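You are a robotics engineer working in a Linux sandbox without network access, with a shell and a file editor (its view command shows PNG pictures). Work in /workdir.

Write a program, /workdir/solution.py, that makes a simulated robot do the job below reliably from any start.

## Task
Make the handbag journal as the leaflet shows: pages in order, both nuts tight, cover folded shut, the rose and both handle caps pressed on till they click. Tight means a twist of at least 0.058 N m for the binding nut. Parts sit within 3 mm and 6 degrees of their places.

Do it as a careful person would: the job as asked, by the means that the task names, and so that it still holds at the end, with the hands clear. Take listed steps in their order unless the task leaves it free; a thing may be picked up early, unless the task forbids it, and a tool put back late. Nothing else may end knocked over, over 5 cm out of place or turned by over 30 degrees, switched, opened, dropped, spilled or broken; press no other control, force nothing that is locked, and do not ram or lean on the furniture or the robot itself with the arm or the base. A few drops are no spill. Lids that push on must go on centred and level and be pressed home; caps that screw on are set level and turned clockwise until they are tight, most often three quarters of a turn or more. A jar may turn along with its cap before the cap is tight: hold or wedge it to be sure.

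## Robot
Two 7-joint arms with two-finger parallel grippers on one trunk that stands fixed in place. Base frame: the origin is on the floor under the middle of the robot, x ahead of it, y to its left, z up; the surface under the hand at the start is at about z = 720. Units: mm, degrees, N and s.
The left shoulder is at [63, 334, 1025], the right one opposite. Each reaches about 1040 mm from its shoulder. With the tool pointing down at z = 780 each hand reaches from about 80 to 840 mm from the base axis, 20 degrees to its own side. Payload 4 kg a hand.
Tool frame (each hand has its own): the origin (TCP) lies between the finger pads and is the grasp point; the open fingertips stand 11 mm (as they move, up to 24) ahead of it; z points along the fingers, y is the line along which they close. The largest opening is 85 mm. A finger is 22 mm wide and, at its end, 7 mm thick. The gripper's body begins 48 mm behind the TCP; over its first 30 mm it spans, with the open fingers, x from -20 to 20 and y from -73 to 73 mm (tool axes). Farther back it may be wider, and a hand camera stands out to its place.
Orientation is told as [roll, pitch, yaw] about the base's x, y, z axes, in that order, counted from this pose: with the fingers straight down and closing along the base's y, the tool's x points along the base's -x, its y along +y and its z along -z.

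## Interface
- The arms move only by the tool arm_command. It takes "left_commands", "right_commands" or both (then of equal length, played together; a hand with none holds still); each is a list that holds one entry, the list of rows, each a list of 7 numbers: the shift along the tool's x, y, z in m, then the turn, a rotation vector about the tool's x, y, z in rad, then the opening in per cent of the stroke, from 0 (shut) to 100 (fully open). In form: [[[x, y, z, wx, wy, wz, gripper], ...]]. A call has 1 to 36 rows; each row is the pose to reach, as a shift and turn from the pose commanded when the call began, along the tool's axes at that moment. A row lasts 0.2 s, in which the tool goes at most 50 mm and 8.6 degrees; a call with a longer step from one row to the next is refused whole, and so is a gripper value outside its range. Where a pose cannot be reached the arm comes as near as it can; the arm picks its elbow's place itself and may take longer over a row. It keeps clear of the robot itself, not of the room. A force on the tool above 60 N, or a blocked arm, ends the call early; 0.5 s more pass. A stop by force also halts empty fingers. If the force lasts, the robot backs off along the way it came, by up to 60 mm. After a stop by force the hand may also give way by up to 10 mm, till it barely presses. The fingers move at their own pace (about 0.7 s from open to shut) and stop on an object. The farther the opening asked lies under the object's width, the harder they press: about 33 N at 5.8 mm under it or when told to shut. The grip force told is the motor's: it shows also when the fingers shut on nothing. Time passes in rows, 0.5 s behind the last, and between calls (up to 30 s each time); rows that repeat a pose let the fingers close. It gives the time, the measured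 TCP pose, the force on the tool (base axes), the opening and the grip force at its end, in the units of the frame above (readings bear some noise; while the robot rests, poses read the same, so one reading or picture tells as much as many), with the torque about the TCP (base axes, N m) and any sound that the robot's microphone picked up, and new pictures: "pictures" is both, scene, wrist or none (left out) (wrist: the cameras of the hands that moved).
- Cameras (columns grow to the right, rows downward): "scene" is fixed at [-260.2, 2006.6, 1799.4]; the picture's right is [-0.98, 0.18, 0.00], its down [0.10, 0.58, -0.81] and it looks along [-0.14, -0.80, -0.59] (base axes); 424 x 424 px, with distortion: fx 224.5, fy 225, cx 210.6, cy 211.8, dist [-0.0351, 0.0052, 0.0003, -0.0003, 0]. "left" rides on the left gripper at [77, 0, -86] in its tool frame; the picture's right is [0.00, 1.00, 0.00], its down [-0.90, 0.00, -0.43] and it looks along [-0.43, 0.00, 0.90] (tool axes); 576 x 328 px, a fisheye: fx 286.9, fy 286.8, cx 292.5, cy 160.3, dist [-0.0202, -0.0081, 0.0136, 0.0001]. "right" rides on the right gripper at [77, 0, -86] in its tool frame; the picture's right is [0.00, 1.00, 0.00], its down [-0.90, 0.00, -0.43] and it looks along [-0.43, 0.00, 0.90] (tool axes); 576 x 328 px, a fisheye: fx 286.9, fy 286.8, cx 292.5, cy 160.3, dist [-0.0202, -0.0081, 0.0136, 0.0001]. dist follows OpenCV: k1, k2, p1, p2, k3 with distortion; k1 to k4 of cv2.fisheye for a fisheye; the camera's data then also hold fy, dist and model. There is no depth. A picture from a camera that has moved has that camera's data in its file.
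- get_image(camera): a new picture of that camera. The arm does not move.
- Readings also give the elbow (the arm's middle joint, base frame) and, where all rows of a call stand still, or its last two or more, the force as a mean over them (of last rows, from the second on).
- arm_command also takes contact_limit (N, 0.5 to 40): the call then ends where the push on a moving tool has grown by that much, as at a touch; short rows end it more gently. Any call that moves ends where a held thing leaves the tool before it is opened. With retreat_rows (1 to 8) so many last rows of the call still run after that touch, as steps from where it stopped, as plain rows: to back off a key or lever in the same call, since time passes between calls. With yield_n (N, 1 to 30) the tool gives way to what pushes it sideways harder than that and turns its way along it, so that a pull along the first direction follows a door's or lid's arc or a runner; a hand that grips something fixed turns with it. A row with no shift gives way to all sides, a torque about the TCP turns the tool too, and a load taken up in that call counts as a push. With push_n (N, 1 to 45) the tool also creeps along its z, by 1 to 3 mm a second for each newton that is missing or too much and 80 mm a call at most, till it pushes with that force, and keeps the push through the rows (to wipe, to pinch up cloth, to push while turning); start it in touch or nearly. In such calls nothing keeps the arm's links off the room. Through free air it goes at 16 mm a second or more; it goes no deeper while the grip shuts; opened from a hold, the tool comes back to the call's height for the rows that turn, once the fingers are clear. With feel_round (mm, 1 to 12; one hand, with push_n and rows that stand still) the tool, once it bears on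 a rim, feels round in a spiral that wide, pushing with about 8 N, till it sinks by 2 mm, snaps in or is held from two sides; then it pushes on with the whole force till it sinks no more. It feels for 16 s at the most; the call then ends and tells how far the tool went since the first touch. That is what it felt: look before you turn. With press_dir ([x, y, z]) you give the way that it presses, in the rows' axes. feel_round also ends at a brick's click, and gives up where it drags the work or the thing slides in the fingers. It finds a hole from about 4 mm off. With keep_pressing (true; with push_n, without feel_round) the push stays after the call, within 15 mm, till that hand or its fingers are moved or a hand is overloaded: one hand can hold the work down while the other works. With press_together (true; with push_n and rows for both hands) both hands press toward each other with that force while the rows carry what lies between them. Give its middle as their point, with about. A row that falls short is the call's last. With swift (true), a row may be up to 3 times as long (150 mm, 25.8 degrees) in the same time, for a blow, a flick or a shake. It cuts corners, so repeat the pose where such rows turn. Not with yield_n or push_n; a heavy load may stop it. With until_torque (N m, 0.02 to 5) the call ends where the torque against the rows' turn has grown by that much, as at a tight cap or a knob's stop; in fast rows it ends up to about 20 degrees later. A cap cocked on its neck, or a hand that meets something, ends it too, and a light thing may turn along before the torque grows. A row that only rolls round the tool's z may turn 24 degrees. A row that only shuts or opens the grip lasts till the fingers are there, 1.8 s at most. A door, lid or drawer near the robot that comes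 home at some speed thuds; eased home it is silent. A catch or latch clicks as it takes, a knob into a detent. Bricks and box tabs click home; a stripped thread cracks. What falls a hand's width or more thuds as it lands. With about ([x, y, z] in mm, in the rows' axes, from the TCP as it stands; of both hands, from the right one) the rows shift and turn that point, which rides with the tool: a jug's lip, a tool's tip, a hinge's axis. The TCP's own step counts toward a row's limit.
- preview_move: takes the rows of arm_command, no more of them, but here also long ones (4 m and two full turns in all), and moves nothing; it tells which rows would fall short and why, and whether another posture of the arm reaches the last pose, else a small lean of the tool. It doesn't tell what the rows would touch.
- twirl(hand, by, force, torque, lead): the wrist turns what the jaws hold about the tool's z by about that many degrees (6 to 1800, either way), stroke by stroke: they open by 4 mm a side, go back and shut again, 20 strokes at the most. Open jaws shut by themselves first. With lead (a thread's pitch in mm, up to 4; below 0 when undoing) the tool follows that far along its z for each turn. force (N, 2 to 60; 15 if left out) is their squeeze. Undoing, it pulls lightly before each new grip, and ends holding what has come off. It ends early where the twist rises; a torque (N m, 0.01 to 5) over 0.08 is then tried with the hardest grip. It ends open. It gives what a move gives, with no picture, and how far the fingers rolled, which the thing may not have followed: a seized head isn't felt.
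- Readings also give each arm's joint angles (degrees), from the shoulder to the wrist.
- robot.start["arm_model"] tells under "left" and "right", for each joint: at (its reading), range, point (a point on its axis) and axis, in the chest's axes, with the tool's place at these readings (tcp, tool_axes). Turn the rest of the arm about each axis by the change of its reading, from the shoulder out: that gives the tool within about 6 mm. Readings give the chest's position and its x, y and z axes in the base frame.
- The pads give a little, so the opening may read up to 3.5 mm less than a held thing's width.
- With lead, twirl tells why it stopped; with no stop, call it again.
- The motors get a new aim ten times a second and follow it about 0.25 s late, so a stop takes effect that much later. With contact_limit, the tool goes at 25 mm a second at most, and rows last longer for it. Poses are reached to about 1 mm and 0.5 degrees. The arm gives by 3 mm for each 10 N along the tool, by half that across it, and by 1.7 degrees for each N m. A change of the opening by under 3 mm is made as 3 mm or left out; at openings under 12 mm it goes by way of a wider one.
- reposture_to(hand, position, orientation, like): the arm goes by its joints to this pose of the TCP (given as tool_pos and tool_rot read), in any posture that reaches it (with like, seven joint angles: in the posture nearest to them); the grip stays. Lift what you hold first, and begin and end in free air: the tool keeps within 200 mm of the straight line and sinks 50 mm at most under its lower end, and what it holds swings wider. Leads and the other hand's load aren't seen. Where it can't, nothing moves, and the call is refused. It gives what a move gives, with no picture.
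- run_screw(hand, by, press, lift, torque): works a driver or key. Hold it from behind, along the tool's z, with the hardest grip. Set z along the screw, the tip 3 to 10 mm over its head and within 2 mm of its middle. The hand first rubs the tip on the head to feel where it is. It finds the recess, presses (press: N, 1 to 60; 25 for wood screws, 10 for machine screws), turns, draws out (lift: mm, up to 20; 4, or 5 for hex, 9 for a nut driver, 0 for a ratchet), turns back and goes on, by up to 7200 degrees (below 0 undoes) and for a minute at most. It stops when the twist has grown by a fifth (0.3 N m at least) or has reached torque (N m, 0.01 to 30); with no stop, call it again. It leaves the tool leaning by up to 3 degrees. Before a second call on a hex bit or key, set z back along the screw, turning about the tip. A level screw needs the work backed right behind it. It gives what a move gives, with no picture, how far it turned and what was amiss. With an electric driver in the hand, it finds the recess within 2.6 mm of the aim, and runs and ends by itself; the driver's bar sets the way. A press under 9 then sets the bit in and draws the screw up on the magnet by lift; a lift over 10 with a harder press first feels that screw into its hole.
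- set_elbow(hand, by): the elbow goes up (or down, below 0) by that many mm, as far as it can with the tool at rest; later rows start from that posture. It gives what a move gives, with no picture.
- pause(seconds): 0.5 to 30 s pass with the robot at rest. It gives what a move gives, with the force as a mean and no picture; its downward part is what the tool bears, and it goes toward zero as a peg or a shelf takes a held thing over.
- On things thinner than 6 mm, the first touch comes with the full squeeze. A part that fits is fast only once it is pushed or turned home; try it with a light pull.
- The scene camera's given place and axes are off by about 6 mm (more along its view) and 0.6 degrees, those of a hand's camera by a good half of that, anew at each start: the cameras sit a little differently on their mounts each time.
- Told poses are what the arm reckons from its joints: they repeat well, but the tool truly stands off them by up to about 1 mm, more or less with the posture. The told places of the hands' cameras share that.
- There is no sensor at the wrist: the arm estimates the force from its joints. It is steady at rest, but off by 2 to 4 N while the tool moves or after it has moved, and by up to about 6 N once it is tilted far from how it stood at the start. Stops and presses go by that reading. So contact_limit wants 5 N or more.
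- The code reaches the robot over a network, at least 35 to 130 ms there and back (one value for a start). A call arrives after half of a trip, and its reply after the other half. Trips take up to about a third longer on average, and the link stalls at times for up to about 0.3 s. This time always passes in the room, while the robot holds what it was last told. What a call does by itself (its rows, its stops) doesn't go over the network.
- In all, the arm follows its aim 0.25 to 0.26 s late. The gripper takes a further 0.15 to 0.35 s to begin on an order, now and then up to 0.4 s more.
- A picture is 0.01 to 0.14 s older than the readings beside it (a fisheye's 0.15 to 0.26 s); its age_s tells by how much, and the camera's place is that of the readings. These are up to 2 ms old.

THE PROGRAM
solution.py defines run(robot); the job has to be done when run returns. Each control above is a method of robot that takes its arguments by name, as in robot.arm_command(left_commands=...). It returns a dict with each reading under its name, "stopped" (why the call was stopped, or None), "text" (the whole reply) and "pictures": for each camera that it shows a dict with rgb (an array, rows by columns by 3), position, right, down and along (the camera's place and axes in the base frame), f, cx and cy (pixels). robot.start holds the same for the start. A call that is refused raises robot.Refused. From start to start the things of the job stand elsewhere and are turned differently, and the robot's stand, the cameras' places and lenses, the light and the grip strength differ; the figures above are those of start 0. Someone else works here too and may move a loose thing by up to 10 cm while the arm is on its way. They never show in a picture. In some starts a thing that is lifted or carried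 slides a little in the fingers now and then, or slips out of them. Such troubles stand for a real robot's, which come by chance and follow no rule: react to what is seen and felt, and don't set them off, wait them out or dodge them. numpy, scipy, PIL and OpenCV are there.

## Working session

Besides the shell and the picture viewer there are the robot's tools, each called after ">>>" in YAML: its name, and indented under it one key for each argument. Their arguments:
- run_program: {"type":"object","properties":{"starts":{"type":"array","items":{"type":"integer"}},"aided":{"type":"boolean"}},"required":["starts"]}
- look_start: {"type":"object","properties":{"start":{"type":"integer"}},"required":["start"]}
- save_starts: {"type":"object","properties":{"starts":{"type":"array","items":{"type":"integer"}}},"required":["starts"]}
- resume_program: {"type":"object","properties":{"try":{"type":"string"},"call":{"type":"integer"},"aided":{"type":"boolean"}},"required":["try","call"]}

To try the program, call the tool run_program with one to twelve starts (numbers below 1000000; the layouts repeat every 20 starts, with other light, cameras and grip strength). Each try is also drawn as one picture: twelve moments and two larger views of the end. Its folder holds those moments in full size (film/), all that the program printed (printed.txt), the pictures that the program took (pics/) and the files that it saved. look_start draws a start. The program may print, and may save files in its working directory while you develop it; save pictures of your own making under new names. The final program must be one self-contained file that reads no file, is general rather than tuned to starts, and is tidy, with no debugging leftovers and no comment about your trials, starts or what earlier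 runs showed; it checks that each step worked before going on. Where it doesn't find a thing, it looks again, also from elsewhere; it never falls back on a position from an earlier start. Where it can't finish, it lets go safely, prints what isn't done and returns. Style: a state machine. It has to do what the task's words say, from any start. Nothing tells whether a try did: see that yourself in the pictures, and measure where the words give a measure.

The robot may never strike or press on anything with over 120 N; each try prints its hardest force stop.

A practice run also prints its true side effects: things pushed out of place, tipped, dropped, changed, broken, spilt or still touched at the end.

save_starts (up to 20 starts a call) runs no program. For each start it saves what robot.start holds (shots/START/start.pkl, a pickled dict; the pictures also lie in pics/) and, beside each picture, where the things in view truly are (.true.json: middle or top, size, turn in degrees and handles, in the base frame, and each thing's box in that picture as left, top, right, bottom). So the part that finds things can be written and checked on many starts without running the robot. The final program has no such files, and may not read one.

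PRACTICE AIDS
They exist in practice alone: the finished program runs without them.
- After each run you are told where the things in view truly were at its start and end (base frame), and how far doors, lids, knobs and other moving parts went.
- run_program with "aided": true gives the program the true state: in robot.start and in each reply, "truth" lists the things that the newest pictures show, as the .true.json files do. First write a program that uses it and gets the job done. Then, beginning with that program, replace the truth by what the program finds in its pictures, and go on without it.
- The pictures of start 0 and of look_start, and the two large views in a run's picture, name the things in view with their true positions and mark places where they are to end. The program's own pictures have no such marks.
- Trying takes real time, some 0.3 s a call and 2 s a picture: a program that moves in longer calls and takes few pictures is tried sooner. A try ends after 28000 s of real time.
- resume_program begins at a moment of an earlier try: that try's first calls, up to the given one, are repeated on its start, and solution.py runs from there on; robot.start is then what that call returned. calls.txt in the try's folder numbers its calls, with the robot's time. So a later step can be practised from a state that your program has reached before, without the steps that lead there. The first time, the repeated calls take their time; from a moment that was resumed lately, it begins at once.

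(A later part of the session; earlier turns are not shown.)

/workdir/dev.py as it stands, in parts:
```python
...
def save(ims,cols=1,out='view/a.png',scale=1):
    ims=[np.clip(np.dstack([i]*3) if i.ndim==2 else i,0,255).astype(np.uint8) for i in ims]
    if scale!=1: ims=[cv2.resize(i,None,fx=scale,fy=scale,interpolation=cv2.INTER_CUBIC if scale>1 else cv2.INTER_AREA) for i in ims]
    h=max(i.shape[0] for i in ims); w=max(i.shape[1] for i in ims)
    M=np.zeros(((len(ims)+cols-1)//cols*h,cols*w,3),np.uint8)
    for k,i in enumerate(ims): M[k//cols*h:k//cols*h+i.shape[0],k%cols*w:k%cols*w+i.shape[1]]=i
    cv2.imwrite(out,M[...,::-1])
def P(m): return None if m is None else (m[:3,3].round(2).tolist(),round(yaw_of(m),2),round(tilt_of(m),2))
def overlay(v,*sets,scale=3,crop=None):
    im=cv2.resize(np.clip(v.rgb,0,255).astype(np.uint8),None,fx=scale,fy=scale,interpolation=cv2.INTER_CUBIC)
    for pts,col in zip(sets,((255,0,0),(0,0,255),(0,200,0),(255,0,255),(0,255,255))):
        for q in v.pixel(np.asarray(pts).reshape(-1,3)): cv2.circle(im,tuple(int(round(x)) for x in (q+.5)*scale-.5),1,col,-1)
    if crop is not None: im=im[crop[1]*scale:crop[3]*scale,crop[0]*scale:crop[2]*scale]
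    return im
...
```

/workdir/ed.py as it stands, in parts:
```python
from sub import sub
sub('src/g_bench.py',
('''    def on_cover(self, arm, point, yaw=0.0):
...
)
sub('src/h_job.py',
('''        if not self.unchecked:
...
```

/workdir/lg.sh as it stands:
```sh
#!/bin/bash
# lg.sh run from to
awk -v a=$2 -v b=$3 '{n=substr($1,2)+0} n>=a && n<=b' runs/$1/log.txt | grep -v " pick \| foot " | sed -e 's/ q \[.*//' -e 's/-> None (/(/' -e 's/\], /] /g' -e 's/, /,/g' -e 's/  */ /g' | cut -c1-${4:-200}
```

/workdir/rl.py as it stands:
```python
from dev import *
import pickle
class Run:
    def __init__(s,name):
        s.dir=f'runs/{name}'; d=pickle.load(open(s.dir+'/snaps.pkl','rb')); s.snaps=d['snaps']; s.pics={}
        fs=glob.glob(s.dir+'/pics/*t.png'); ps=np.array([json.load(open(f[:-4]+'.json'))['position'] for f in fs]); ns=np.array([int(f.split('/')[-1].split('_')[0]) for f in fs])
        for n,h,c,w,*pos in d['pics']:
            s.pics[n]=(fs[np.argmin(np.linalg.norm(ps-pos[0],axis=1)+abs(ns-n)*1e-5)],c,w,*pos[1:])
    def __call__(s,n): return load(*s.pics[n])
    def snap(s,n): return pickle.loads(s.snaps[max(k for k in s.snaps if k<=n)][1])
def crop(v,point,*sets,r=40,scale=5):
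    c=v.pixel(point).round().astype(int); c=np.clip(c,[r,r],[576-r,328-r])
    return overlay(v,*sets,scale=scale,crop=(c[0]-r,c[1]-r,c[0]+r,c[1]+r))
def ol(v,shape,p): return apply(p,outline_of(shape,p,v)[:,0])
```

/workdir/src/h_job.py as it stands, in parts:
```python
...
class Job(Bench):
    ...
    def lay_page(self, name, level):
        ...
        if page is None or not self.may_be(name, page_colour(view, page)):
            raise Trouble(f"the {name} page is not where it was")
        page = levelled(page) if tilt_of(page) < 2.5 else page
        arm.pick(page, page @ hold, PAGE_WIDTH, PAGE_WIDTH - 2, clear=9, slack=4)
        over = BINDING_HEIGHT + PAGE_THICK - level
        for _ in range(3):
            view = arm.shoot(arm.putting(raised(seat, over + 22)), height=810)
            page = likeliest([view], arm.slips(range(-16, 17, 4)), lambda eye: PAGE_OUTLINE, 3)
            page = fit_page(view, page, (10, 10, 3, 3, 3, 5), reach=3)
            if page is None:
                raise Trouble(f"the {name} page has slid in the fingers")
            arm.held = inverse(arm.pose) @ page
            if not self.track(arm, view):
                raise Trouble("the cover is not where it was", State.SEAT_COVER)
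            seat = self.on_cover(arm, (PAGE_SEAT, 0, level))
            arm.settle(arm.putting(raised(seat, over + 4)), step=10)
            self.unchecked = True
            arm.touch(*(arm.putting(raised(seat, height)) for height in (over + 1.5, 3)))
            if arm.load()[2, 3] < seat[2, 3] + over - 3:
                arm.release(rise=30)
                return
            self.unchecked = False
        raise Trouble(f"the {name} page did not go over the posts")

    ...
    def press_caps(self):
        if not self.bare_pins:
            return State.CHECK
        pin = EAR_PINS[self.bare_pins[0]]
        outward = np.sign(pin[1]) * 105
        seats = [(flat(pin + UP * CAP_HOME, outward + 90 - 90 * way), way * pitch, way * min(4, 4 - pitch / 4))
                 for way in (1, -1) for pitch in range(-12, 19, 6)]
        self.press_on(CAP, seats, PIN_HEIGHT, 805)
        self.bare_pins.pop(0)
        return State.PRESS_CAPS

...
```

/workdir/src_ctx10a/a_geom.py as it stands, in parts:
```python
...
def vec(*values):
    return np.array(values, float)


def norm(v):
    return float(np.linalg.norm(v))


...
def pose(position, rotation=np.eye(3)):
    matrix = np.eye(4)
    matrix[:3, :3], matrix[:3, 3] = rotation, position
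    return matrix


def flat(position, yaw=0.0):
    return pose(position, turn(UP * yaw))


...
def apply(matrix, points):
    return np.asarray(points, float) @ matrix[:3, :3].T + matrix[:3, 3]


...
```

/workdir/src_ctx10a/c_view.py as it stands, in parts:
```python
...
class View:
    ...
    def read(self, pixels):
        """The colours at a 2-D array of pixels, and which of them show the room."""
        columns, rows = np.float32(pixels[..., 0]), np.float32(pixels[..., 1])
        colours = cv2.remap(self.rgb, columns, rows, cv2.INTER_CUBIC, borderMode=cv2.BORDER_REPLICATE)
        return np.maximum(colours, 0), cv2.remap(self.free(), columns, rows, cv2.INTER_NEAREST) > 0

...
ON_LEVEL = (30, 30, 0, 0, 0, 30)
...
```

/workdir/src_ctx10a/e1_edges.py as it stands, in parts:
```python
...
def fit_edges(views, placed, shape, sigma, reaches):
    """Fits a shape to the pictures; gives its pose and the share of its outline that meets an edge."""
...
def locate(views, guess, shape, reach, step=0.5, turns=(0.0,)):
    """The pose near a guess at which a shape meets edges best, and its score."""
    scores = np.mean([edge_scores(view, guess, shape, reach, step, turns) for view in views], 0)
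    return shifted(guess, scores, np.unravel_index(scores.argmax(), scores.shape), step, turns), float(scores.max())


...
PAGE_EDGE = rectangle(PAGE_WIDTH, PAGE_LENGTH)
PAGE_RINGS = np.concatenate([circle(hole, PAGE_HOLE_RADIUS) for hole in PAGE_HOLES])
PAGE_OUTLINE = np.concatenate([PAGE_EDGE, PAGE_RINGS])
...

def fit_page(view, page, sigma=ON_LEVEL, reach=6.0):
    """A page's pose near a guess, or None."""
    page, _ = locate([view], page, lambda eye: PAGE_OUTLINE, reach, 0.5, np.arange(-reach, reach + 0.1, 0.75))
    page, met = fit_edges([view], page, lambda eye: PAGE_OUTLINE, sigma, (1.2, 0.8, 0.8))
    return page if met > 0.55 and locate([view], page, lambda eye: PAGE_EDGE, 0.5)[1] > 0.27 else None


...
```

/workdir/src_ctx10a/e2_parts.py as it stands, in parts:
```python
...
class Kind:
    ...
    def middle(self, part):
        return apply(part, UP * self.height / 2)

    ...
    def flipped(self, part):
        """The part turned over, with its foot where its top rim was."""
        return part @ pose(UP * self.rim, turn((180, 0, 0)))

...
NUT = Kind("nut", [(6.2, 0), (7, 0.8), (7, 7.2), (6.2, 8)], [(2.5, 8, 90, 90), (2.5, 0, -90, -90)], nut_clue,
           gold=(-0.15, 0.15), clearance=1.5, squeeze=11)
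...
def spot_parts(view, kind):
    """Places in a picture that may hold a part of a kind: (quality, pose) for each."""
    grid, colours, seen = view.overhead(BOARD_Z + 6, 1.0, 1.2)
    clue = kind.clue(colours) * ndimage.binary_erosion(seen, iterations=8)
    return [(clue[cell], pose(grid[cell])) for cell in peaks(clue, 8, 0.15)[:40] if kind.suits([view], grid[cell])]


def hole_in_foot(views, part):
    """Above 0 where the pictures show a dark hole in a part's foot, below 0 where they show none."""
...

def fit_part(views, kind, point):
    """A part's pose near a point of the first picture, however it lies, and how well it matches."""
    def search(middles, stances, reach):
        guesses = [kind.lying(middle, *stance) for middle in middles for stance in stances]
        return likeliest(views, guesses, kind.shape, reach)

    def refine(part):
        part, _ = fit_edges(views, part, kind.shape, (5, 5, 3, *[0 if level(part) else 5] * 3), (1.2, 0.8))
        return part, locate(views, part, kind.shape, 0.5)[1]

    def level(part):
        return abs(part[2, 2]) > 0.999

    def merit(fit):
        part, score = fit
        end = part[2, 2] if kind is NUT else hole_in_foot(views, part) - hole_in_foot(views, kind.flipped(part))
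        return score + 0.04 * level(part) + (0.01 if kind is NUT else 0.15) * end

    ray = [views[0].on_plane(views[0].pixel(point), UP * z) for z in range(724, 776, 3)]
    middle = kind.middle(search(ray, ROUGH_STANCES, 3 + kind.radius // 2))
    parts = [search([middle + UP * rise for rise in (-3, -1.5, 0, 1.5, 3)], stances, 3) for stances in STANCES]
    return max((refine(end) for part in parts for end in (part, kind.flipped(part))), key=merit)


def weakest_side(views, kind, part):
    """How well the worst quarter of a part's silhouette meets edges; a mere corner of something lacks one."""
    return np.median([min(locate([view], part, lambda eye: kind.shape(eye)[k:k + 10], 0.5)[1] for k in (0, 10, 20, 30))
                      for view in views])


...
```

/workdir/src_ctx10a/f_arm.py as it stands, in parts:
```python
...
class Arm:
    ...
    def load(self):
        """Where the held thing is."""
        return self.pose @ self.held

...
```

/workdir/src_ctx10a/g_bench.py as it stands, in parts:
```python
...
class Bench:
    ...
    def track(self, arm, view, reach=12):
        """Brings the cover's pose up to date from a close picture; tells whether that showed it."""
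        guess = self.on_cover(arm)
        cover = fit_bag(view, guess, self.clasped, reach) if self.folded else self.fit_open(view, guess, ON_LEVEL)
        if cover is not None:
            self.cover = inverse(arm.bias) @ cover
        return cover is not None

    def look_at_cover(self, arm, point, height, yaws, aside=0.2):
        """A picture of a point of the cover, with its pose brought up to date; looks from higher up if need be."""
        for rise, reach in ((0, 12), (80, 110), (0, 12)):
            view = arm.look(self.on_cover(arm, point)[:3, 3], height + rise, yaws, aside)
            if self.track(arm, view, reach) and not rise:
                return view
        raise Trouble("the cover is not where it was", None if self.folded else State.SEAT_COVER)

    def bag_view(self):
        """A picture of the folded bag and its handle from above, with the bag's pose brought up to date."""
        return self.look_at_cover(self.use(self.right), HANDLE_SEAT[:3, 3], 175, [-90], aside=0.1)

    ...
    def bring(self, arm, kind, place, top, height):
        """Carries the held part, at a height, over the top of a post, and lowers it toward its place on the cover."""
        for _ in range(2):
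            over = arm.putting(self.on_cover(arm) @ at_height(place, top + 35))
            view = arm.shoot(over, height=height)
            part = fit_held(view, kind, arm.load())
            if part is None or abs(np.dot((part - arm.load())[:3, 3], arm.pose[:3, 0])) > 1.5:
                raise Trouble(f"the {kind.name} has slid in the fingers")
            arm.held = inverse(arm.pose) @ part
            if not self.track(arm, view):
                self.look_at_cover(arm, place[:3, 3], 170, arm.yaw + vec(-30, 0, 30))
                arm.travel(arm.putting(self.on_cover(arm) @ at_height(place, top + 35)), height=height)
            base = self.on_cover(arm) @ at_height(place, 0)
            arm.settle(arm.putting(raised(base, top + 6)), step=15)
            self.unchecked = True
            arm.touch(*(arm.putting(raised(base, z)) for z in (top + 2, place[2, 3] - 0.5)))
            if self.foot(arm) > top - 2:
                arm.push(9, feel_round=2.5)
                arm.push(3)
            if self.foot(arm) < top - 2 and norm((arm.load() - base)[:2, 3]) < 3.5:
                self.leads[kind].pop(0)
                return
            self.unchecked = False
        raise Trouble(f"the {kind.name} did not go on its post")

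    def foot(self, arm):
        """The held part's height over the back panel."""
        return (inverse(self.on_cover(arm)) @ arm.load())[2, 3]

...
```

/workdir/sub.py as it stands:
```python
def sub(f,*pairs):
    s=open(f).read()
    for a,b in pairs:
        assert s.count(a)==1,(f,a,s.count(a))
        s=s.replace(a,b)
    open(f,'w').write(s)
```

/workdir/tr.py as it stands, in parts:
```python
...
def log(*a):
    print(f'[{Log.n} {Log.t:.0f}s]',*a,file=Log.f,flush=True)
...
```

```bash
cd /workdir; ./lg.sh 032_start206 432 445 200; ./lg.sh 032_start200 503 512 200; ./lg.sh 033_start217 461 470 200
```

```text
[432 974s] fit_held V432 cap ([582.5,18.7,784.9] -13.9,0.2) -> ([582.6,18.2,784.9] -13.9,0.2)
[432 974s] fit_bag V432 ([514.0,50.8,734.7] 91.2,0.0) -> ([513.5,50.9,734.7] 91.9,0.0)
[435 979s] right touch ([581.2,19.6,779.6] 166.8,168.2) ([581.2,19.6,768.1] 166.8,168.2) -> True ([581.7,19.5,769.7] 166.9,168.1) w 12.7 F [-2.4,-1.5,5.0]
[436 982s] right push 12 ([582.0,19.4,769.6] 166.9,168.0) w 12.7 F [-4.7,-2.4,11.6]
[437 984s] right push 19 ([582.7,19.8,767.4] 166.9,167.8) w 12.7 F [-6.4,-3.8,19.1]
[438 987s] right push 25 ([583.2,20.3,767.0] 166.8,167.6) w 12.7 F [-7.0,-4.8,24.8]
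[439 989s] right push 3 ([582.7,20.0,767.3] 166.9,168.0) w 12.7 F [0.5,1.5,3.1]
[440 990s] right grip 18.7 ([580.8,20.2,767.1] 166.9,168.0) w 18.3 F [-3.1,1.0,2.9]
[503 1100s] fit_held V503 cap ([534.7,-0.5,783.8] -159.7,0.2) -> ([534.4,-0.6,783.8] -159.7,0.2)
[503 1100s] fit_bag V503 ([598.2,39.8,733.9] 95.4,0.0) -> ([599.8,41.5,733.9] 93.9,0.0)
[506 1105s] right touch ([531.1,1.9,777.8] 19.0,179.9) ([531.1,1.9,766.3] 19.0,179.9) -> True ([531.2,2.6,774.9] 19.0,179.9) w 12.7 F [-0.2,-0.9,2.5]
[507 1109s] ! arm_command the right tool went since the first touch: [-2.2,-2.8,-7.3]|stopped in row 10 (right hand): it sank and bears again,or is held from two sides; the commanded pose is now the m
[507 1109s] right push 9 ([529.0,-0.3,767.8] 19.0,179.9) w 12.7 F [-1.1,0.2,1.2]
[508 1112s] right push 3 ([529.1,-0.0,767.7] 19.0,179.8) w 12.7 F [-1.3,0.2,3.2]
[509 1115s] right push 12 ([529.2,0.6,767.4] 19.0,179.8) w 12.7 F [-4.0,-1.8,11.5]
[510 1117s] right push 19 ([529.6,0.8,767.2] 19.0,179.5) w 12.7 F [-5.6,-2.0,19.1]
[511 1120s] right push 25 ([530.0,1.0,766.8] 19.0,179.5) w 12.7 F [-7.8,-3.4,25.8]
[512 1122s] right push 3 ([529.6,0.4,767.5] 19.0,179.7) w 12.7 F [0.8,1.0,3.1]
[461 1020s] fit_held V461 cap ([548.0,-17.6,785.7] -163.7,0.2) -> ([548.8,-17.3,785.7] -163.7,0.2)
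[461 1020s] fit_bag V461 ([615.7,17.0,734.9] 90.9,0.0) -> ([616.5,17.4,734.9] 89.9,0.0)
[464 1026s] right touch ([543.6,-17.8,779.6] 14.8,179.8) ([543.6,-17.8,768.1] 14.8,179.8) -> True ([544.2,-17.3,772.3] 14.9,179.8) w 12.9 F [0.2,-0.4,2.6]
[465 1029s] right push 12 ([544.7,-17.4,772.1] 14.9,179.7) w 12.9 F [-2.1,-2.4,11.9]
[466 1031s] right push 19 ([545.0,-17.0,771.7] 14.8,179.3) w 12.9 F [-3.2,-3.7,18.4]
[467 1034s] right push 25 ([546.4,-16.4,767.6] 14.7,179.2) w 12.9 F [-4.5,-4.3,24.4]
[468 1036s] right push 3 ([545.2,-16.5,768.2] 14.8,179.5) w 12.9 F [3.1,-0.1,4.0]
[469 1037s] right grip 18.9 ([543.7,-16.1,768.1] 14.8,179.5) w 18.4 F [0.6,0.8,3.9]
```

```bash
cd /workdir; cat sub.py; python3 - <<'E'
from sub import sub
sub('src/g_bench.py',
("""            if not self.track(arm, view):
                self.look_at_cover(arm, place[:3, 3], 170, arm.yaw + vec(-30, 0, 30))
                arm.travel""","""            if not self.track(arm, view):
                if self.clasped:
                    self.bag_view()
                else:
                    self.look_at_cover(arm, place[:3, 3], 170, arm.yaw + vec(-30, 0, 30))
                arm.travel"""),
("""            if self.foot(arm) < top - 2 and norm((arm.load() - base)[:2, 3]) < 3.5:""",
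"""            if arm.clicked or self.foot(arm) < top - 2 and norm((arm.load() - base)[:2, 3]) < kind.radius - 1.5:"""))
sub('src/h_job.py',("for pitch in range(-12, 19, 6)]","for pitch in range(-24, 19, 6)]"))
E
./lg.sh 033_start216 160 332 150 | grep -v "locate\|touch\|grip\|fit_edges" | head -70
```

```text
def sub(f,*pairs):
    s=open(f).read()
    for a,b in pairs:
        assert s.count(a)==1,(f,a,s.count(a))
        s=s.replace(a,b)
    open(f,'w').write(s)
[160 282s] fit_cover V160 ([600.2,44.9,733.9] 91.9,0.0) -> ([600.6,44.8,733.9] 91.8,0.0)
[160 282s] nut_on_post V160 -> 20.25
[160 282s] == SET_NUTS real 280
[162 286s] leads nut V162 [(0.94,353,351),(0.74,440,227),(0.58,514,119),(0.56,440,256),(0.54,511,161),(0.53,319,295)]
[163 288s] leads nut V163 [(0.94,353,351),(0.74,440,227),(0.58,514,119),(0.56,440,256),(0.54,511,161),(0.53,319,295)]
[164 291s] leads nut V164 [(0.94,353,351),(0.75,440,225),(0.71,511,161),(0.58,514,119),(0.56,440,256),(0.55,446,72)]
[165 294s] leads nut V165 [(0.94,353,351),(0.75,440,225),(0.71,511,161),(0.59,657,-56),(0.58,514,119),(0.56,440,256)]
[166 297s] leads nut V166 [(0.94,353,351),(0.81,445,39),(0.75,440,225),(0.71,392,-263),(0.71,511,161),(0.67,447,69)]
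[167 300s] leads nut V167 [(0.94,353,351),(0.87,624,-243),(0.81,445,39),(0.75,440,225),(0.74,678,-209),(0.71,392,-263)]
[172 312s] fit_part ['V169','V172'] nut [353.99,343.92,732.0] -> [([353.9,338.5,722.1] -170.8,80.9),0.26]
[172 312s] leads nut V169 [(1.06,396,252),(0.87,624,-243),(0.82,318,321),(0.81,445,39),(0.79,353,343),(0.77,353,361)]
[178 323s] fit_part ['V175','V178'] nut [397.54,243.72,732.0] -> [([393.0,247.2,729.8] -12.1,93.5),0.3]
[184 334s] fit_part ['V175','V178','V181','V184'] nut [397.54,243.72,732.0] -> [([400.1,245.8,734.3] -0.8,111.8),0.19]
[184 334s] weakest_side ['V175','V178','V181','V184'] -> 0.02
[184 334s] leads nut V175 [(1.06,397,243),(1.04,440,254),(0.87,624,-243),(0.82,318,321),(0.81,319,221),(0.81,445,39)]
[190 347s] fit_part ['V187','V190'] nut [397.25,242.95,732.0] -> [([392.4,246.5,732.2] 33.8,93.7),0.39]
[196 360s] fit_part ['V187','V190','V193','V196'] nut [397.25,242.95,732.0] -> [([400.3,246.9,728.5] 9.7,83.3),0.23]
[196 360s] weakest_side ['V187','V190','V193','V196'] -> -0.05
[196 360s] leads nut V187 [(1.05,397,242),(1.04,440,254),(0.87,624,-243),(0.82,318,321),(0.81,319,221),(0.81,445,39)]
[202 372s] fit_part ['V199','V202'] nut [439.8,254.22,732.0] -> [([439.2,251.1,747.4] 171.1,96.7),0.33]
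[202 372s] leads nut V199 [(1.04,441,226),(0.88,439,254),(0.87,624,-243),(0.82,318,321),(0.81,319,221),(0.81,445,39)]
[208 383s] fit_part ['V205','V208'] nut [442.27,226.46,732.0] -> [([439.8,227.9,757.9] 1.4,95.1),0.28]
[208 383s] leads nut V205 [(1.08,442,226),(0.93,440,254),(0.87,624,-243),(0.82,318,321),(0.81,319,221),(0.81,445,39)]
[211 390s] leads nut V211 [(0.92,638,-216),(0.88,657,-218),(0.82,318,321),(0.81,319,221),(0.81,445,39),(0.8,615,-287)]
[217 401s] fit_part ['V214','V217'] nut [644.97,-218.28,732.0] -> [([638.1,-220.9,738.7] 39.1,87.1),0.28]
[223 419s] fit_part ['V214','V217','V220','V223'] nut [644.97,-218.28,732.0] -> [([639.4,-222.1,738.4] 4.6,86.0),0.22]
[223 419s] weakest_side ['V214','V217','V220','V223'] -> 0.08
[223 419s] leads nut V214 [(0.97,644,-218),(0.89,685,-207),(0.88,601,-219),(0.88,657,-218),(0.82,318,321),(0.81,319,221)]
[229 432s] fit_part ['V226','V229'] nut [678.62,-209.14,732.0] -> [([682.8,-212.5,737.0] 0.8,89.0),0.34]
[235 445s] fit_part ['V226','V229','V232','V235'] nut [678.62,-209.14,732.0] -> [([682.5,-212.4,734.2] -2.7,71.3),0.23]
[235 445s] weakest_side ['V226','V229','V232','V235'] -> 0.25
[235 445s] leads nut V226 [(0.88,601,-219),(0.88,678,-209),(0.88,657,-218),(0.82,318,321),(0.81,319,221),(0.81,445,39)]
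[241 458s] fit_part ['V238','V241'] nut [600.77,-218.9,732.0] -> [([603.6,-218.7,752.2] 0.7,87.8),0.31]
[241 458s] leads nut V238 [(0.9,644,-217),(0.88,678,-209),(0.88,657,-218),(0.87,616,-289),(0.85,600,-218),(0.82,318,321)]
[244 463s] leads nut V244 [(0.93,643,-214),(0.87,616,-289),(0.85,600,-218),(0.83,678,-206),(0.82,318,321),(0.81,629,-237)]
[250 474s] fit_part ['V247','V250'] nut [615.78,-285.61,732.0] -> [([616.5,-289.9,734.0] 46.7,94.6),0.26]
[256 488s] fit_part ['V247','V250','V253','V256'] nut [615.78,-285.61,732.0] -> [([611.5,-280.1,759.7] 31.4,90.9),0.17]
[256 488s] weakest_side ['V247','V250','V253','V256'] -> 0.14
[256 488s] leads nut V247 [(1.0,616,-264),(0.88,635,-217),(0.85,600,-218),(0.84,615,-285),(0.83,678,-206),(0.82,318,321)]
[262 504s] fit_part ['V259','V262'] nut [616.45,-264.97,732.0] -> [([613.5,-261.8,735.2] 164.0,87.3),0.25]
[268 518s] fit_part ['V259','V262','V265','V268'] nut [616.45,-264.97,732.0] -> [([619.1,-270.6,738.9] 12.6,90.7),0.2]
[268 518s] weakest_side ['V259','V262','V265','V268'] -> 0.13
[268 518s] leads nut V259 [(0.99,577,-218),(0.88,635,-217),(0.87,616,-264),(0.85,600,-218),(0.84,615,-285),(0.83,678,-206)]
[274 531s] fit_part ['V271','V274'] nut [577.49,-219.48,732.0] -> [([576.5,-227.4,748.3] -0.2,67.8),0.3]
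[280 542s] fit_part ['V271','V274','V277','V280'] nut [577.49,-219.48,732.0] -> [([580.7,-218.0,774.9] -5.3,109.7),0.23]
[280 542s] weakest_side ['V271','V274','V277','V280'] -> 0.11
[280 542s] leads nut V271 [(0.88,635,-217),(0.87,616,-264),(0.85,601,-218),(0.84,615,-285),(0.83,678,-206),(0.82,318,321)]
[283 552s] leads nut V283 [(1.02,346,350),(0.97,353,340),(0.81,629,-237),(0.81,319,221),(0.81,445,39),(0.8,656,-213)]
[289 561s] fit_part ['V286','V289'] nut [347.49,350.51,732.0] -> [([351.3,351.2,723.5] -8.2,38.7),0.49]
[295 575s] fit_part ['V286','V289','V292','V295'] nut [347.49,350.51,732.0] -> [([351.7,351.4,724.2] -19.5,39.8),0.43]
[295 575s] weakest_side ['V286','V289','V292','V295'] -> 0.34
[316 611s] fit_part ['V313','V316'] nut [383.75,359.23,732.0] -> [([383.9,359.8,725.2] 0.0,0.0),0.52]
[316 611s] weakest_side ['V313','V316'] -> 0.39
[325 628s] fit_held V325 nut ([634.3,84.5,791.3] -118.3,0.0) -> ([634.5,85.0,791.3] -118.3,0.0)
[325 628s] fit_cover V325 ([600.6,44.8,733.9] 91.8,0.0) -> ([600.8,44.8,733.9] 91.8,0.0)
[332 636s] fit_cover V332 ([600.8,44.8,733.9] 91.8,0.0) -> ([600.8,44.5,733.9] 91.6,0.0)
[332 636s] nut_on_post V332 -> 20.5
[332 636s] == SET_NUTS real 572
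[332 636s] == TIGHTEN_NUTS real 572
```

```bash
cd /workdir; ./lg.sh 033_start220 137 272 130 | grep "fit_part\|weakest\|==\|XX\|fit_held\|!" | head -40; ./lg.sh 033_start220 137 150 150 | grep leads; echo; ./lg.sh 033_start221 168 264 130 | grep "fit_part\|weakest\|==\|XX\|fit_held\|!" | head -40;  ./lg.sh 033_start221 168 180 150 | grep leads
```

```text
[137 269s] == STACK_PAGES real 263
[137 269s] == SET_NUTS real 263
[144 282s] fit_part ['V141','V144'] nut [355.25,299.6,732.0] -> [([355.6,299.8,733.9] 0.0,180.0),0.52]
[144 282s] weakest_side ['V141','V144'] -> 0.46
[164 323s] fit_part ['V161','V164'] nut [377.42,283.54,732.0] -> [([380.9,279.3,726.2] 4.7,90.9),0.33]
[170 336s] fit_part ['V161','V164','V167','V170'] nut [377.42,283.54,732.0] -> [([379.7,283.0,718.2] 0.0,0.0),0.18]
[170 336s] weakest_side ['V161','V164','V167','V170'] -> 0.18
[178 355s] fit_part ['V175','V178'] nut [588.15,417.85,732.0] -> [([587.6,418.1,725.7] 0.0,0.0),0.54]
[178 355s] weakest_side ['V175','V178'] -> 0.47
[187 375s] fit_held V187 nut ([556.6,76.4,792.2] -118.5,0.1) -> ([556.7,76.4,792.2] -118.5,0.1)
[194 384s] == SET_NUTS real 365
[206 413s] fit_part ['V203','V206'] nut [394.16,244.84,732.0] -> [([406.2,243.2,737.5] -3.6,92.3),0.39]
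[212 424s] fit_part ['V209','V212'] nut [435.32,249.04,732.0] -> [([433.7,240.9,755.6] 4.9,82.2),0.3]
[218 435s] fit_part ['V215','V218'] nut [437.52,220.68,732.0] -> [([440.6,219.2,728.1] -1.8,81.1),0.31]
[224 448s] fit_part ['V215','V218','V221','V224'] nut [437.52,220.68,732.0] -> [([451.7,224.0,762.1] -51.6,89.5),0.21]
[224 448s] weakest_side ['V215','V218','V221','V224'] -> 0.02
[230 462s] fit_part ['V227','V230'] nut [380.79,281.89,732.0] -> [([384.6,279.7,730.8] -16.2,89.3),0.35]
[236 474s] fit_part ['V227','V230','V233','V236'] nut [380.79,281.89,732.0] -> [([385.2,278.9,732.2] -12.9,88.3),0.32]
[236 474s] weakest_side ['V227','V230','V233','V236'] -> 0.26
[256 509s] fit_part ['V253','V256'] nut [387.03,317.32,732.0] -> [([387.0,317.2,726.1] 0.0,0.0),0.51]
[256 509s] weakest_side ['V253','V256'] -> 0.38
[265 526s] fit_held V265 nut ([629.1,78.7,793.2] -118.3,0.0) -> ([629.5,78.4,793.2] -118.3,0.0)
[272 535s] == SET_NUTS real 501
[272 535s] == TIGHTEN_NUTS real 501
[139 273s] leads nut V139 [(1.2,353,299),(0.55,523,170),(0.47,436,221),(0.43,510,127),(0.41,435,249),(0.3,394,252)]

[168 318s] == SET_NUTS real 330
[176 333s] fit_part ['V173','V176'] nut [659.62,513.74,732.0] -> [([661.5,514.7,737.8] 0.0,0.0),0.29]
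[182 351s] fit_part ['V173','V176','V179','V182'] nut [659.62,513.74,732.0] -> [([662.7,515.0,744.1] 0.0,0.0),0.15]
[182 351s] weakest_side ['V173','V176','V179','V182'] -> 0.03
[191 374s] fit_part ['V188','V191'] nut [450.5,173.64,732.0] -> [([454.3,172.3,731.9] 65.1,85.6),0.29]
[197 389s] fit_part ['V188','V191','V194','V197'] nut [450.5,173.64,732.0] -> [([450.9,172.8,756.1] 42.8,94.2),0.21]
[197 389s] weakest_side ['V188','V191','V194','V197'] -> 0.04
[203 403s] fit_part ['V200','V203'] nut [451.95,204.18,732.0] -> [([447.7,205.4,733.6] 148.8,93.3),0.29]
[209 417s] fit_part ['V200','V203','V206','V209'] nut [451.95,204.18,732.0] -> [([446.1,205.8,731.6] 0.1,62.0),0.25]
[209 417s] weakest_side ['V200','V203','V206','V209'] -> 0.01
[216 435s] fit_part ['V213','V216'] nut [410.47,385.38,732.0] -> [([411.4,385.3,726.7] 160.5,83.8),0.31]
[222 449s] fit_part ['V213','V216','V219','V222'] nut [410.47,385.38,732.0] -> [([403.9,387.2,730.4] -103.0,93.6),0.23]
[222 449s] weakest_side ['V213','V216','V219','V222'] -> -0.12
[228 463s] fit_part ['V225','V228'] nut [410.26,386.87,732.0] -> [([421.6,386.5,730.3] -155.5,95.8),0.39]
[234 476s] fit_part ['V225','V228','V231','V234'] nut [410.26,386.87,732.0] -> [([421.3,386.5,735.0] -4.0,112.8),0.25]
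[234 476s] weakest_side ['V225','V228','V231','V234'] -> -0.02
[240 489s] fit_part ['V237','V240'] nut [453.33,388.35,732.0] -> [([452.2,388.2,755.6] 12.5,74.1),0.38]
[243 501s] fit_part ['V237','V240','V242','V243'] nut [453.33,388.35,732.0] -> [([449.1,393.5,731.9] 0.3,67.0),0.31]
[243 501s] weakest_side ['V237','V240','V242','V243'] -> 0.05
[248 514s] fit_part ['V245','V248'] nut [574.66,554.49,732.0] -> [([574.7,554.5,725.6] 3.6,1.9),0.6]
[248 514s] weakest_side ['V245','V248'] -> 0.38
[257 536s] fit_held V257 nut ([637.9,207.5,791.9] -60.0,0.1) -> ([638.3,207.4,791.9] -60.0,0.1)
[264 545s] == SET_NUTS real 537
[264 545s] == TIGHTEN_NUTS real 537
[170 322s] leads nut V170 [(0.86,452,359),(0.84,452,390),(0.7,521,238),(0.68,452,238),(0.62,519,291),(0.61,453,309)]
[171 325s] leads nut V171 [(1.13,657,513),(0.86,452,359),(0.84,452,390),(0.7,521,238),(0.68,452,238),(0.62,519,291)]
```

```bash
cd /workdir; for r in 032_start203 033_start216 033_start223; do n=$(grep -m1 "green page has slid" runs/$r/log.txt | sed 's/\[\([0-9]*\).*/\1/'); echo $r $n; ./lg.sh $r $((n-8)) $((n+24)) 170 | grep -v "fit_cover"; done
```

```text
032_start203 108
[101 213s] fit_page V101 ([338.1,302.6,736.6] 89.5,0.0) -> ([338.6,302.6,737.2] 89.6,0.4)
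[103 216s] left touch ([298.6,302.9,761.3] -0.4,180.0) ([298.6,302.9,749.4] -0.4,180.0) -> False ([298.9,303.2,749.0] -0.5,179.8) w 66.3 F [-0.4,-0.3,0.0]
[105 218s] left grip 52.0 ([299.0,303.2,751.5] -0.5,179.8) w 53.7 F [0.9,-0.3,-0.6]
[108 224s] likeliest ['V108'] -> ([507.5,112.5,782.7] 89.6,0.1)
[108 224s] fit_page V108 ([507.5,112.5,782.7] 89.6,0.1) -> None
[108 224s] XX Trouble the green page has slid in the fingers
[112 232s] left touch ([299.0,303.2,751.5] -0.5,179.8) -> False ([299.0,302.1,751.4] -0.5,179.8) w 53.7 F [1.5,-0.3,0.2]
[113 233s] left grip 59.7 ([299.0,302.1,751.4] -0.5,179.8) w 60.0 F [0.8,-0.3,0.0]
[114 235s] == STACK_PAGES real 421
[116 237s] spot_pages V116 -> [[2.51,([337.6,210.5,737.7] 89.8,0.9),[188.25,119.21,125.92]] [2.28,([337.8,301.6,737.2] 89.7,0.8),[122.61,202.19,143.15]]]
[116 237s] spot_pages V116 -> [[2.51,([337.6,210.5,737.7] 89.8,0.9),[188.25,119.21,125.92]] [2.28,([337.8,301.6,737.2] 89.7,0.8),[122.61,202.19,143.15]]]
[116 237s] spot_pages V116 -> []
[118 249s] fit_page V118 ([337.8,301.6,737.2] 89.7,0.8) -> ([337.5,301.9,737.3] 89.7,0.4)
[120 252s] left touch ([377.5,301.7,761.3] 179.7,180.0) ([377.5,301.7,749.4] 179.7,180.0) -> False ([378.0,301.8,750.0] 179.5,179.8) w 66.0 F [0.0,0.1,-0.2]
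[122 254s] left grip 52.0 ([377.8,301.9,753.4] 179.5,179.7) w 54.0 F [1.4,-0.1,-0.3]
[125 260s] likeliest ['V125'] -> ([506.7,113.6,783.8] 89.7,0.0)
[125 260s] fit_page V125 ([506.7,113.6,783.8] 89.7,0.0) -> ([506.7,113.5,784.1] 89.6,0.3)
[127 264s] left touch ([547.1,112.2,778.4] 179.7,179.5) ([547.1,112.2,763.4] 179.7,179.5) -> False ([547.1,111.4,763.8] 179.6,179.6) w 54.0 F [1.3,-0.1,-0.4]
[128 266s] left grip 64.0 ([547.3,111.4,763.7] 179.6,179.7) w 64.5 F [0.9,-0.1,-0.9]
[132 271s] fit_page V132 ([506.9,112.1,744.5] 89.8,0.0) -> ([507.3,111.6,744.9] 89.7,0.4)
[132 271s] == STACK_PAGES real 488
033_start216 78
[71 143s] fit_page V71 ([428.1,245.4,736.5] 91.7,0.0) -> ([427.7,245.0,736.3] 91.8,0.4)
[73 146s] left touch ([387.7,243.8,760.3] 1.8,180.0) ([387.7,243.8,748.5] 1.8,180.0) -> False ([387.3,244.3,748.3] 2.0,179.7) w 66.4 F [-0.4,-0.7,-0.8]
[75 149s] left grip 52.0 ([387.5,244.3,751.0] 2.0,179.6) w 53.6 F [0.0,2.7,1.7]
[78 154s] likeliest ['V78'] -> ([601.5,67.0,782.0] 92.2,0.4)
[78 154s] fit_page V78 ([601.5,67.0,782.0] 92.2,0.4) -> None
[78 154s] XX Trouble the green page has slid in the fingers
[82 162s] left touch ([387.5,244.3,751.0] 2.0,179.6) -> False ([387.0,244.5,751.3] 1.9,179.7) w 53.6 F [0.7,-0.4,1.3]
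[83 163s] left grip 59.6 ([387.0,244.5,751.2] 1.9,179.7) w 60.0 F [0.7,-0.3,1.4]
[84 164s] == STACK_PAGES real 164
[86 166s] spot_pages V86 -> [[2.54,([430.6,153.2,736.4] 91.7,1.5),[251.66,172.78,178.23]] [2.16,([427.2,245.9,736.6] 91.4,0.3),[108.32,171.51,122.1]]]
[86 166s] spot_pages V86 -> [[2.54,([430.6,153.2,736.4] 91.7,1.5),[251.65,172.78,178.23]] [2.16,([427.2,245.9,736.6] 91.4,0.3),[108.32,171.51,122.1]]]
[86 166s] spot_pages V86 -> []
[88 173s] fit_page V88 ([427.2,245.9,736.6] 91.4,0.3) -> ([427.5,245.7,736.4] 91.4,0.9)
[90 176s] left touch ([387.5,244.8,760.5] 1.4,180.0) ([387.5,244.8,748.6] 1.4,180.0) -> False ([387.5,245.0,749.0] 1.5,179.8) w 65.9 F [0.0,0.9,0.3]
[92 178s] left grip 52.0 ([387.5,244.8,752.0] 1.5,179.8) w 53.6 F [-0.1,-0.2,-0.3]
[95 183s] likeliest ['V95'] -> ([601.9,66.6,781.5] 91.9,0.1)
[95 183s] fit_page V95 ([601.9,66.6,781.5] 91.9,0.1) -> ([601.1,67.0,781.6] 91.5,0.3)
[97 188s] left touch ([559.2,64.3,776.4] 2.3,179.4) ([559.2,64.3,761.4] 2.3,179.4) -> False ([559.7,64.5,760.6] 2.4,179.5) w 53.6 F [-0.2,-2.1,0.7]
[98 189s] left grip 63.6 ([559.7,64.5,760.7] 2.4,179.5) w 63.7 F [-0.2,-1.8,0.8]
[102 194s] fit_page V102 ([599.6,65.9,742.9] 91.8,0.0) -> ([600.0,65.9,743.4] 91.9,0.6)
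[102 194s] == STACK_PAGES real 195
033_start223 96
[89 196s] fit_page V89 ([337.7,302.4,737.6] 89.6,0.0) -> ([337.7,303.0,737.1] 89.6,0.5)
[91 200s] left touch ([377.7,302.8,761.2] 179.6,180.0) ([377.7,302.8,749.3] 179.6,180.0) -> False ([377.9,302.1,749.7] 179.7,179.9) w 66.4 F [1.3,-0.4,0.4]
[93 202s] left grip 52.0 ([378.1,302.2,752.2] 179.6,179.9) w 54.0 F [0.5,-0.4,-1.3]
[96 207s] likeliest ['V96'] -> ([506.9,121.8,781.8] 90.2,0.1)
[96 207s] fit_page V96 ([506.9,121.8,781.8] 90.2,0.1) -> None
[96 207s] XX Trouble the green page has slid in the fingers
[100 216s] left touch ([378.1,302.2,752.2] 179.6,179.9) -> False ([378.0,302.4,752.3] 179.6,179.9) w 54.0 F [0.4,1.8,-0.2]
[101 217s] left grip 60.0 ([378.1,302.5,752.4] 179.6,179.9) w 59.9 F [0.5,2.0,-0.1]
[102 218s] == STACK_PAGES real 225
[104 225s] spot_pages V104 -> [[2.35,([336.8,210.9,738.0] 89.7,1.5),[222.05,149.38,160.16]] [2.24,([337.3,302.8,737.7] 89.3,0.4),[99.87,163.5,120.74]]]
[104 225s] spot_pages V104 -> [[2.35,([336.8,210.9,738.0] 89.7,1.5),[222.05,149.38,160.18]] [2.24,([337.3,302.8,737.7] 89.3,0.4),[99.87,163.5,120.75]]]
[104 225s] spot_pages V104 -> []
[106 236s] fit_page V106 ([337.3,302.8,737.7] 89.3,0.4) -> ([338.0,303.1,737.0] 89.4,0.5)
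[108 239s] left touch ([378.0,302.7,761.1] 179.4,180.0) ([378.0,302.7,749.2] 179.4,180.0) -> False ([378.2,302.8,749.1] 179.3,179.7) w 66.1 F [-1.0,-1.2,0.2]
[110 242s] left grip 52.0 ([378.0,302.7,752.3] 179.3,179.7) w 54.0 F [-1.1,-0.8,-0.5]
[113 247s] likeliest ['V113'] -> ([504.9,121.1,782.6] 90.0,0.3)
[113 247s] fit_page V113 ([504.9,121.1,782.6] 90.0,0.3) -> ([505.3,121.5,782.6] 90.2,0.4)
[115 252s] left touch ([547.5,122.4,776.9] 179.8,179.7) ([547.5,122.4,761.9] 179.8,179.7) -> False ([547.9,122.5,762.7] 179.4,179.9) w 54.0 F [-1.0,-0.9,-0.7]
[116 253s] left grip 64.0 ([547.9,122.5,762.7] 179.4,180.0) w 64.4 F [-0.7,-0.8,-0.6]
[120 258s] fit_page V120 ([507.0,122.4,743.7] 90.0,0.0) -> ([507.6,122.7,744.3] 89.7,0.6)
[120 258s] == STACK_PAGES real 270
```

```bash
cd /workdir; cat > t_held.py <<'E'
from rl import *
import re
from multiprocessing import Pool
def one(d):
    L=open(d+'/log.txt').read().split('\n'); r=Run(d[5:]); out=[]; ims=[]
    for i,l in enumerate(L):
        if "likeliest ['V" in l and 'fit_page' in L[i+1]:
            m=re.search(r"fit_page V(\d+) \(\[(.*?), (.*?), (.*?)\], (.*?), (.*?)\) -> (.*)",L[i+1])
            v=r(int(m[1])); g=flat(tuple(map(float,m.groups()[1:4])),float(m[5]))
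            page,_=locate([v],g,lambda eye:PAGE_OUTLINE,3,0.5,np.arange(-3,3.1,0.75))
            page,met=fit_edges([v],page,lambda eye:PAGE_OUTLINE,(10,10,3,3,3,5),(1.2,.8,.8))
            e=locate([v],page,lambda eye:PAGE_EDGE,0.5)[1]; h=locate([v],page,lambda eye:PAGE_RINGS,0.5)[1]
            out.append('%.2f/%.2f/%.2f%s'%(met,e,h,'X' if m[7]=='None' else ''))
            if m[7]=='None': ims.append(overlay(v,apply(page,PAGE_OUTLINE[:,0]),scale=2,crop=(130,0,450,260)))
    return d[-3:]+' '+' '.join(out),ims
if __name__=='__main__':
    res=Pool(6).map(one,sorted(glob.glob('runs/03[23]*')))
    for o,_ in res: print(o)
    save([i for _,ims in res for i in ims],cols=3)
E
python3 t_held.py; nproc
```

```text
200 0.93/0.41/0.42 1.00/0.48/0.54 0.86/0.32/0.32 0.98/0.52/0.60 0.94/0.47/0.40
201 0.95/0.47/0.39 0.99/0.48/0.47 0.94/0.38/0.33 0.99/0.52/0.52 0.97/0.50/0.27
202 0.97/0.43/0.40 1.00/0.51/0.60 0.92/0.35/0.33 0.98/0.55/0.55 0.95/0.49/0.45
203 0.95/0.34/0.40 1.00/0.41/0.51 0.82/0.21/0.25X 0.95/0.27/0.30 1.00/0.47/0.63 0.93/0.38/0.40
204 0.97/0.40/0.45 0.99/0.45/0.61 0.91/0.29/0.42 0.98/0.50/0.67 0.98/0.46/0.54
205 0.97/0.44/0.38 0.98/0.52/0.55 0.84/0.35/0.32 0.98/0.55/0.61 0.96/0.52/0.38
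206 0.94/0.41/0.37 0.95/0.50/0.50 0.89/0.35/0.30 0.98/0.54/0.57 0.95/0.50/0.35
207 0.92/0.43/0.34 0.63/0.41/0.55 0.87/0.33/0.28 0.98/0.54/0.58 0.95/0.52/0.38
208 0.95/0.39/0.42 1.00/0.49/0.56 0.86/0.31/0.38 1.00/0.55/0.61 0.93/0.49/0.44
209 0.93/0.39/0.40 1.00/0.47/0.57 0.92/0.31/0.37 1.00/0.51/0.66 0.94/0.45/0.44
210 0.97/0.45/0.36 0.97/0.49/0.49 0.93/0.32/0.36 1.00/0.54/0.62 0.96/0.45/0.44
211 0.96/0.42/0.37 1.00/0.51/0.59 0.82/0.35/0.34 1.00/0.56/0.63 0.95/0.50/0.39
212 0.97/0.41/0.44 1.00/0.50/0.57 0.89/0.33/0.41 1.00/0.54/0.69 0.98/0.49/0.48
213 0.95/0.40/0.42 0.95/0.47/0.56 0.91/0.30/0.41 0.99/0.52/0.64 0.97/0.47/0.34
214 0.96/0.44/0.44 1.00/0.52/0.57 0.93/0.37/0.34 1.00/0.57/0.69 0.92/0.51/0.44
215 0.97/0.41/0.51 1.00/0.46/0.60 0.95/0.30/0.43 1.00/0.50/0.68 0.96/0.44/0.54
216 0.93/0.39/0.34 0.98/0.48/0.47 0.87/0.27/0.35X 0.89/0.29/0.37 1.00/0.53/0.68 0.96/0.47/0.36
217 0.91/0.43/0.36 0.94/0.50/0.46 0.95/0.35/0.35 0.97/0.53/0.55 0.92/0.51/0.27
218 0.90/0.42/0.33 0.98/0.52/0.42 0.93/0.36/0.39 0.96/0.57/0.57 0.94/0.52/0.32
219 0.97/0.47/0.47 0.99/0.51/0.52 0.95/0.42/0.45 0.99/0.54/0.57 0.97/0.52/0.45
220 0.99/0.42/0.45 1.00/0.50/0.60 0.90/0.33/0.40 1.00/0.54/0.66 0.95/0.51/0.53
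221 0.93/0.46/0.35 0.98/0.46/0.41 0.92/0.37/0.32 1.00/0.51/0.51 0.94/0.49/0.29
222 0.96/0.41/0.34 0.95/0.50/0.44 0.95/0.35/0.36 0.97/0.53/0.57 0.96/0.49/0.39
223 0.83/0.40/0.34 0.94/0.48/0.47 0.87/0.27/0.36X 0.83/0.28/0.37 0.97/0.51/0.54 0.94/0.47/0.25
2
```

```bash
cd /workdir; cat > t_held2.py <<'E'
from rl import *
import re
from multiprocessing import Pool
def one(d):
    L=open(d+'/log.txt').read().split('\n'); r=Run(d[5:]); out=[]; rng=np.random.default_rng(int(d[-3:]))
    for i,l in enumerate(L):
        if "likeliest ['V" in l and 'fit_page' in L[i+1]:
            m=re.search(r"fit_page V(\d+) \(\[(.*?), (.*?), (.*?)\], (.*?), (.*?)\) -> (.*)",L[i+1])
            v=r(int(m[1])); g0=flat(tuple(map(float,m.groups()[1:4])),float(m[5]))
            for sh in ((0,9,0),(0,-9,0),(9,5,0),(0,0,-14)):
                g=g0@pose(sh)
                page,_=locate([v],g,lambda eye:PAGE_OUTLINE,3,0.5,np.arange(-3,3.1,0.75))
                page,met=fit_edges([v],page,lambda eye:PAGE_OUTLINE,(10,10,3,3,3,5),(1.2,.8,.8))
                e=locate([v],page,lambda eye:PAGE_EDGE,0.5)[1]; h=locate([v],page,lambda eye:PAGE_RINGS,0.5)[1]
                out.append((sh[1]+sh[2]+100*sh[0],met,e,h,norm((page-g0)[:3,3])))
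    return out
if __name__=='__main__':
    res=np.array(sum(Pool(2).map(one,sorted(glob.glob('runs/033*'))),[]))
    for k in np.unique(res[:,0]):
        x=res[(res[:,0]==k)&(res[:,4]>4)]
        print(k,len(x),'pct 50/90/100',np.percentile(x[:,1:4],(50,90,100),axis=0).T.round(2).tolist(), 'sum',np.percentile(x[:,1:4].sum(1),(50,90,100)).round(2))
E
python3 t_held2.py
```

```text
-14.0 62 pct 50/90/100 [[0.61, 0.73, 0.84], [0.23, 0.36, 0.39], [0.19, 0.33, 0.37]] sum [1.   1.4  1.59]
-9.0 62 pct 50/90/100 [[0.73, 0.82, 0.84], [0.38, 0.44, 0.48], [0.07, 0.1, 0.12]] sum [1.18 1.32 1.39]
9.0 62 pct 50/90/100 [[0.72, 0.81, 0.87], [0.37, 0.44, 0.49], [0.07, 0.1, 0.13]] sum [1.14 1.32 1.4 ]
905.0 62 pct 50/90/100 [[0.64, 0.83, 0.87], [0.23, 0.33, 0.44], [0.1, 0.14, 0.15]] sum [0.97 1.25 1.42]
```

```bash
cd /workdir; cat > t_held3.py <<'E'
from rl import *
import re
from multiprocessing import Pool
def one(d):
    L=open(d+'/log.txt').read().split('\n'); r=Run(d[5:]); out=[]
    for i,l in enumerate(L):
        m=re.search(r"fit_page V(\d+) \(\[(.*?), (.*?), (.*?)\], (.*?), (.*?)\) -> (.*)",l)
        if m and 'likeliest' not in L[i-1]:
            v=r(int(m[1])); g=flat(tuple(map(float,m.groups()[1:4])),float(m[5]))
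            stack='fit_cover' in L[i-1]
            reach,sig=(2,(5,5,5,1,1,5)) if stack else (6,(30,30,8,1,1,30))
            page,_=locate([v],g,lambda eye:PAGE_OUTLINE,reach,0.5,np.arange(-reach,reach+.1,0.75))
            page,met=fit_edges([v],page,lambda eye:PAGE_OUTLINE,sig,(1.2,.8,.8))
            e=locate([v],page,lambda eye:PAGE_EDGE,0.5)[1]; h=locate([v],page,lambda eye:PAGE_RINGS,0.5)[1]
            out.append((stack,m[7]!='None',met,e,h,int(d[-3:]),int(m[1])))
    return out
if __name__=='__main__':
    res=np.array(sum(Pool(2).map(one,sorted(glob.glob('runs/03[23]*'))),[]))
    for k in (0,1):
        x=res[(res[:,0]==k)&(res[:,1]==1)]
        print(k,len(x),'pct 0/5/50',np.percentile(x[:,2:5],(0,5,50),axis=0).T.round(2).tolist())
        print(res[(res[:,0]==k)&(res[:,1]==0)][:,2:])
E
python3 t_held3.py
```

```text
0 125 pct 0/5/50 [[0.93, 0.94, 0.98], [0.46, 0.51, 0.66], [0.59, 0.64, 0.74]]
[]
1 120 pct 0/5/50 [[0.85, 0.89, 0.93], [0.36, 0.42, 0.63], [0.23, 0.37, 0.45]]
[]
```

```bash
cd /workdir; python3 - <<'E'
from sub import sub
sub('src/e1_edges.py',
('''def fit_page(view, page, sigma=ON_LEVEL, reach=6.0):
    """A page's pose near a guess, or None."""''','''def fit_page(view, page, sigma=ON_LEVEL, reach=6.0, least=(0.27, 0.0)):
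    """A page's pose near a guess, or None if its edges and its holes do not show at least so clearly."""'''),
('''    return page if met > 0.55 and locate([view], page, lambda eye: PAGE_EDGE, 0.5)[1] > 0.27 else None''',
'''    scores = [locate([view], page, lambda eye: outline, 0.5)[1] for outline in (PAGE_EDGE, PAGE_RINGS)]
    return page if met > 0.55 and np.greater(scores, least).all() else None'''))
sub('src/h_job.py',("fit_page(view, page, (10, 10, 3, 3, 3, 5), reach=3)","fit_page(view, page, (10, 10, 3, 3, 3, 5), reach=3, least=(0.16, 0.17))"))
sub('src/e2_parts.py',
('''        end = part[2, 2] if kind is NUT else hole_in_foot(views, part) - hole_in_foot(views, kind.flipped(part))
        return score + 0.04 * level(part) + (0.01 if kind is NUT else 0.15) * end
''','''        end = 0 if kind is NUT else hole_in_foot(views, part) - hole_in_foot(views, kind.flipped(part))
        return score + 0.04 * level(part) + 0.15 * end
'''),
('''    return max((refine(end) for part in parts for end in (part, kind.flipped(part))), key=merit)
''','''    part, score = max((refine(end) for part in parts for end in (part, kind.flipped(part))), key=merit)
    return kind.flipped(part) if kind is NUT and part[2, 2] < 0 else part, score      # a nut's ends are alike
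'''))
E
cat parts_db.py; cat > t_reach.py <<'E'
from rl import *
import dev
r=Run('033_start216'); vs=[r(169),r(172)]
import inspect
src=open('src/e2_parts.py').read(); a=src.index('def fit_part'); b=src.index('def weakest_side')
for reach in ('3 + kind.radius // 2','2 + kind.radius'):
    exec(src[a:b].replace('3 + kind.radius // 2',reach))
    t=time.time(); p,s=fit_part(vs,NUT,vec(353.99,343.92,732)); print(reach,P(p),s,NUT.middle(p),time.time()-t)
print([(round(float(q),2),p[:3,3].round()) for q,p in spot_parts(vs[0],NUT) if norm(p[:2,3]-(353,351))<16])
E
python3 t_reach.py
```

```text
from fake import *
import ast
KINDS={'nut':NUT,'rose':ROSE,'cap':CAP}
def cases(pattern):
    out=[]
    for d in sorted(glob.glob('runs/'+pattern)):
        name=d.split('/')[-1]
        if not os.path.exists(d+'/snaps.pkl'): continue
        rows={}
        for l in open(d+'/log.txt'):
            m=re.search(r"fit_part (\[.*?\]) (\w+) (\[.*?\]) -> (.*)",l)
            if m:
                ns=[int(v[1:]) for v in ast.literal_eval(m[1])]; res=ast.literal_eval(m[4])
                rows[ns[0]]=(name,m[2],ns,vec(*ast.literal_eval(m[3])),res)
        out+=rows.values()
    return out
import os
@functools.lru_cache(None)
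def run_of(name): return Run(name)
3 + kind.radius // 2 ([353.98, 338.45, 722.28], -167.65, 80.77) 0.2772296071052551 [350.03 338.49 722.92] 2.063100576400757
2 + kind.radius ([353.98, 338.45, 722.28], -167.65, 80.77) 0.2772296071052551 [350.03 338.49 722.92] 2.1805920600891113
[(0.49, array([354., 344., 732.])), (0.44, array([354., 362., 732.]))]
```

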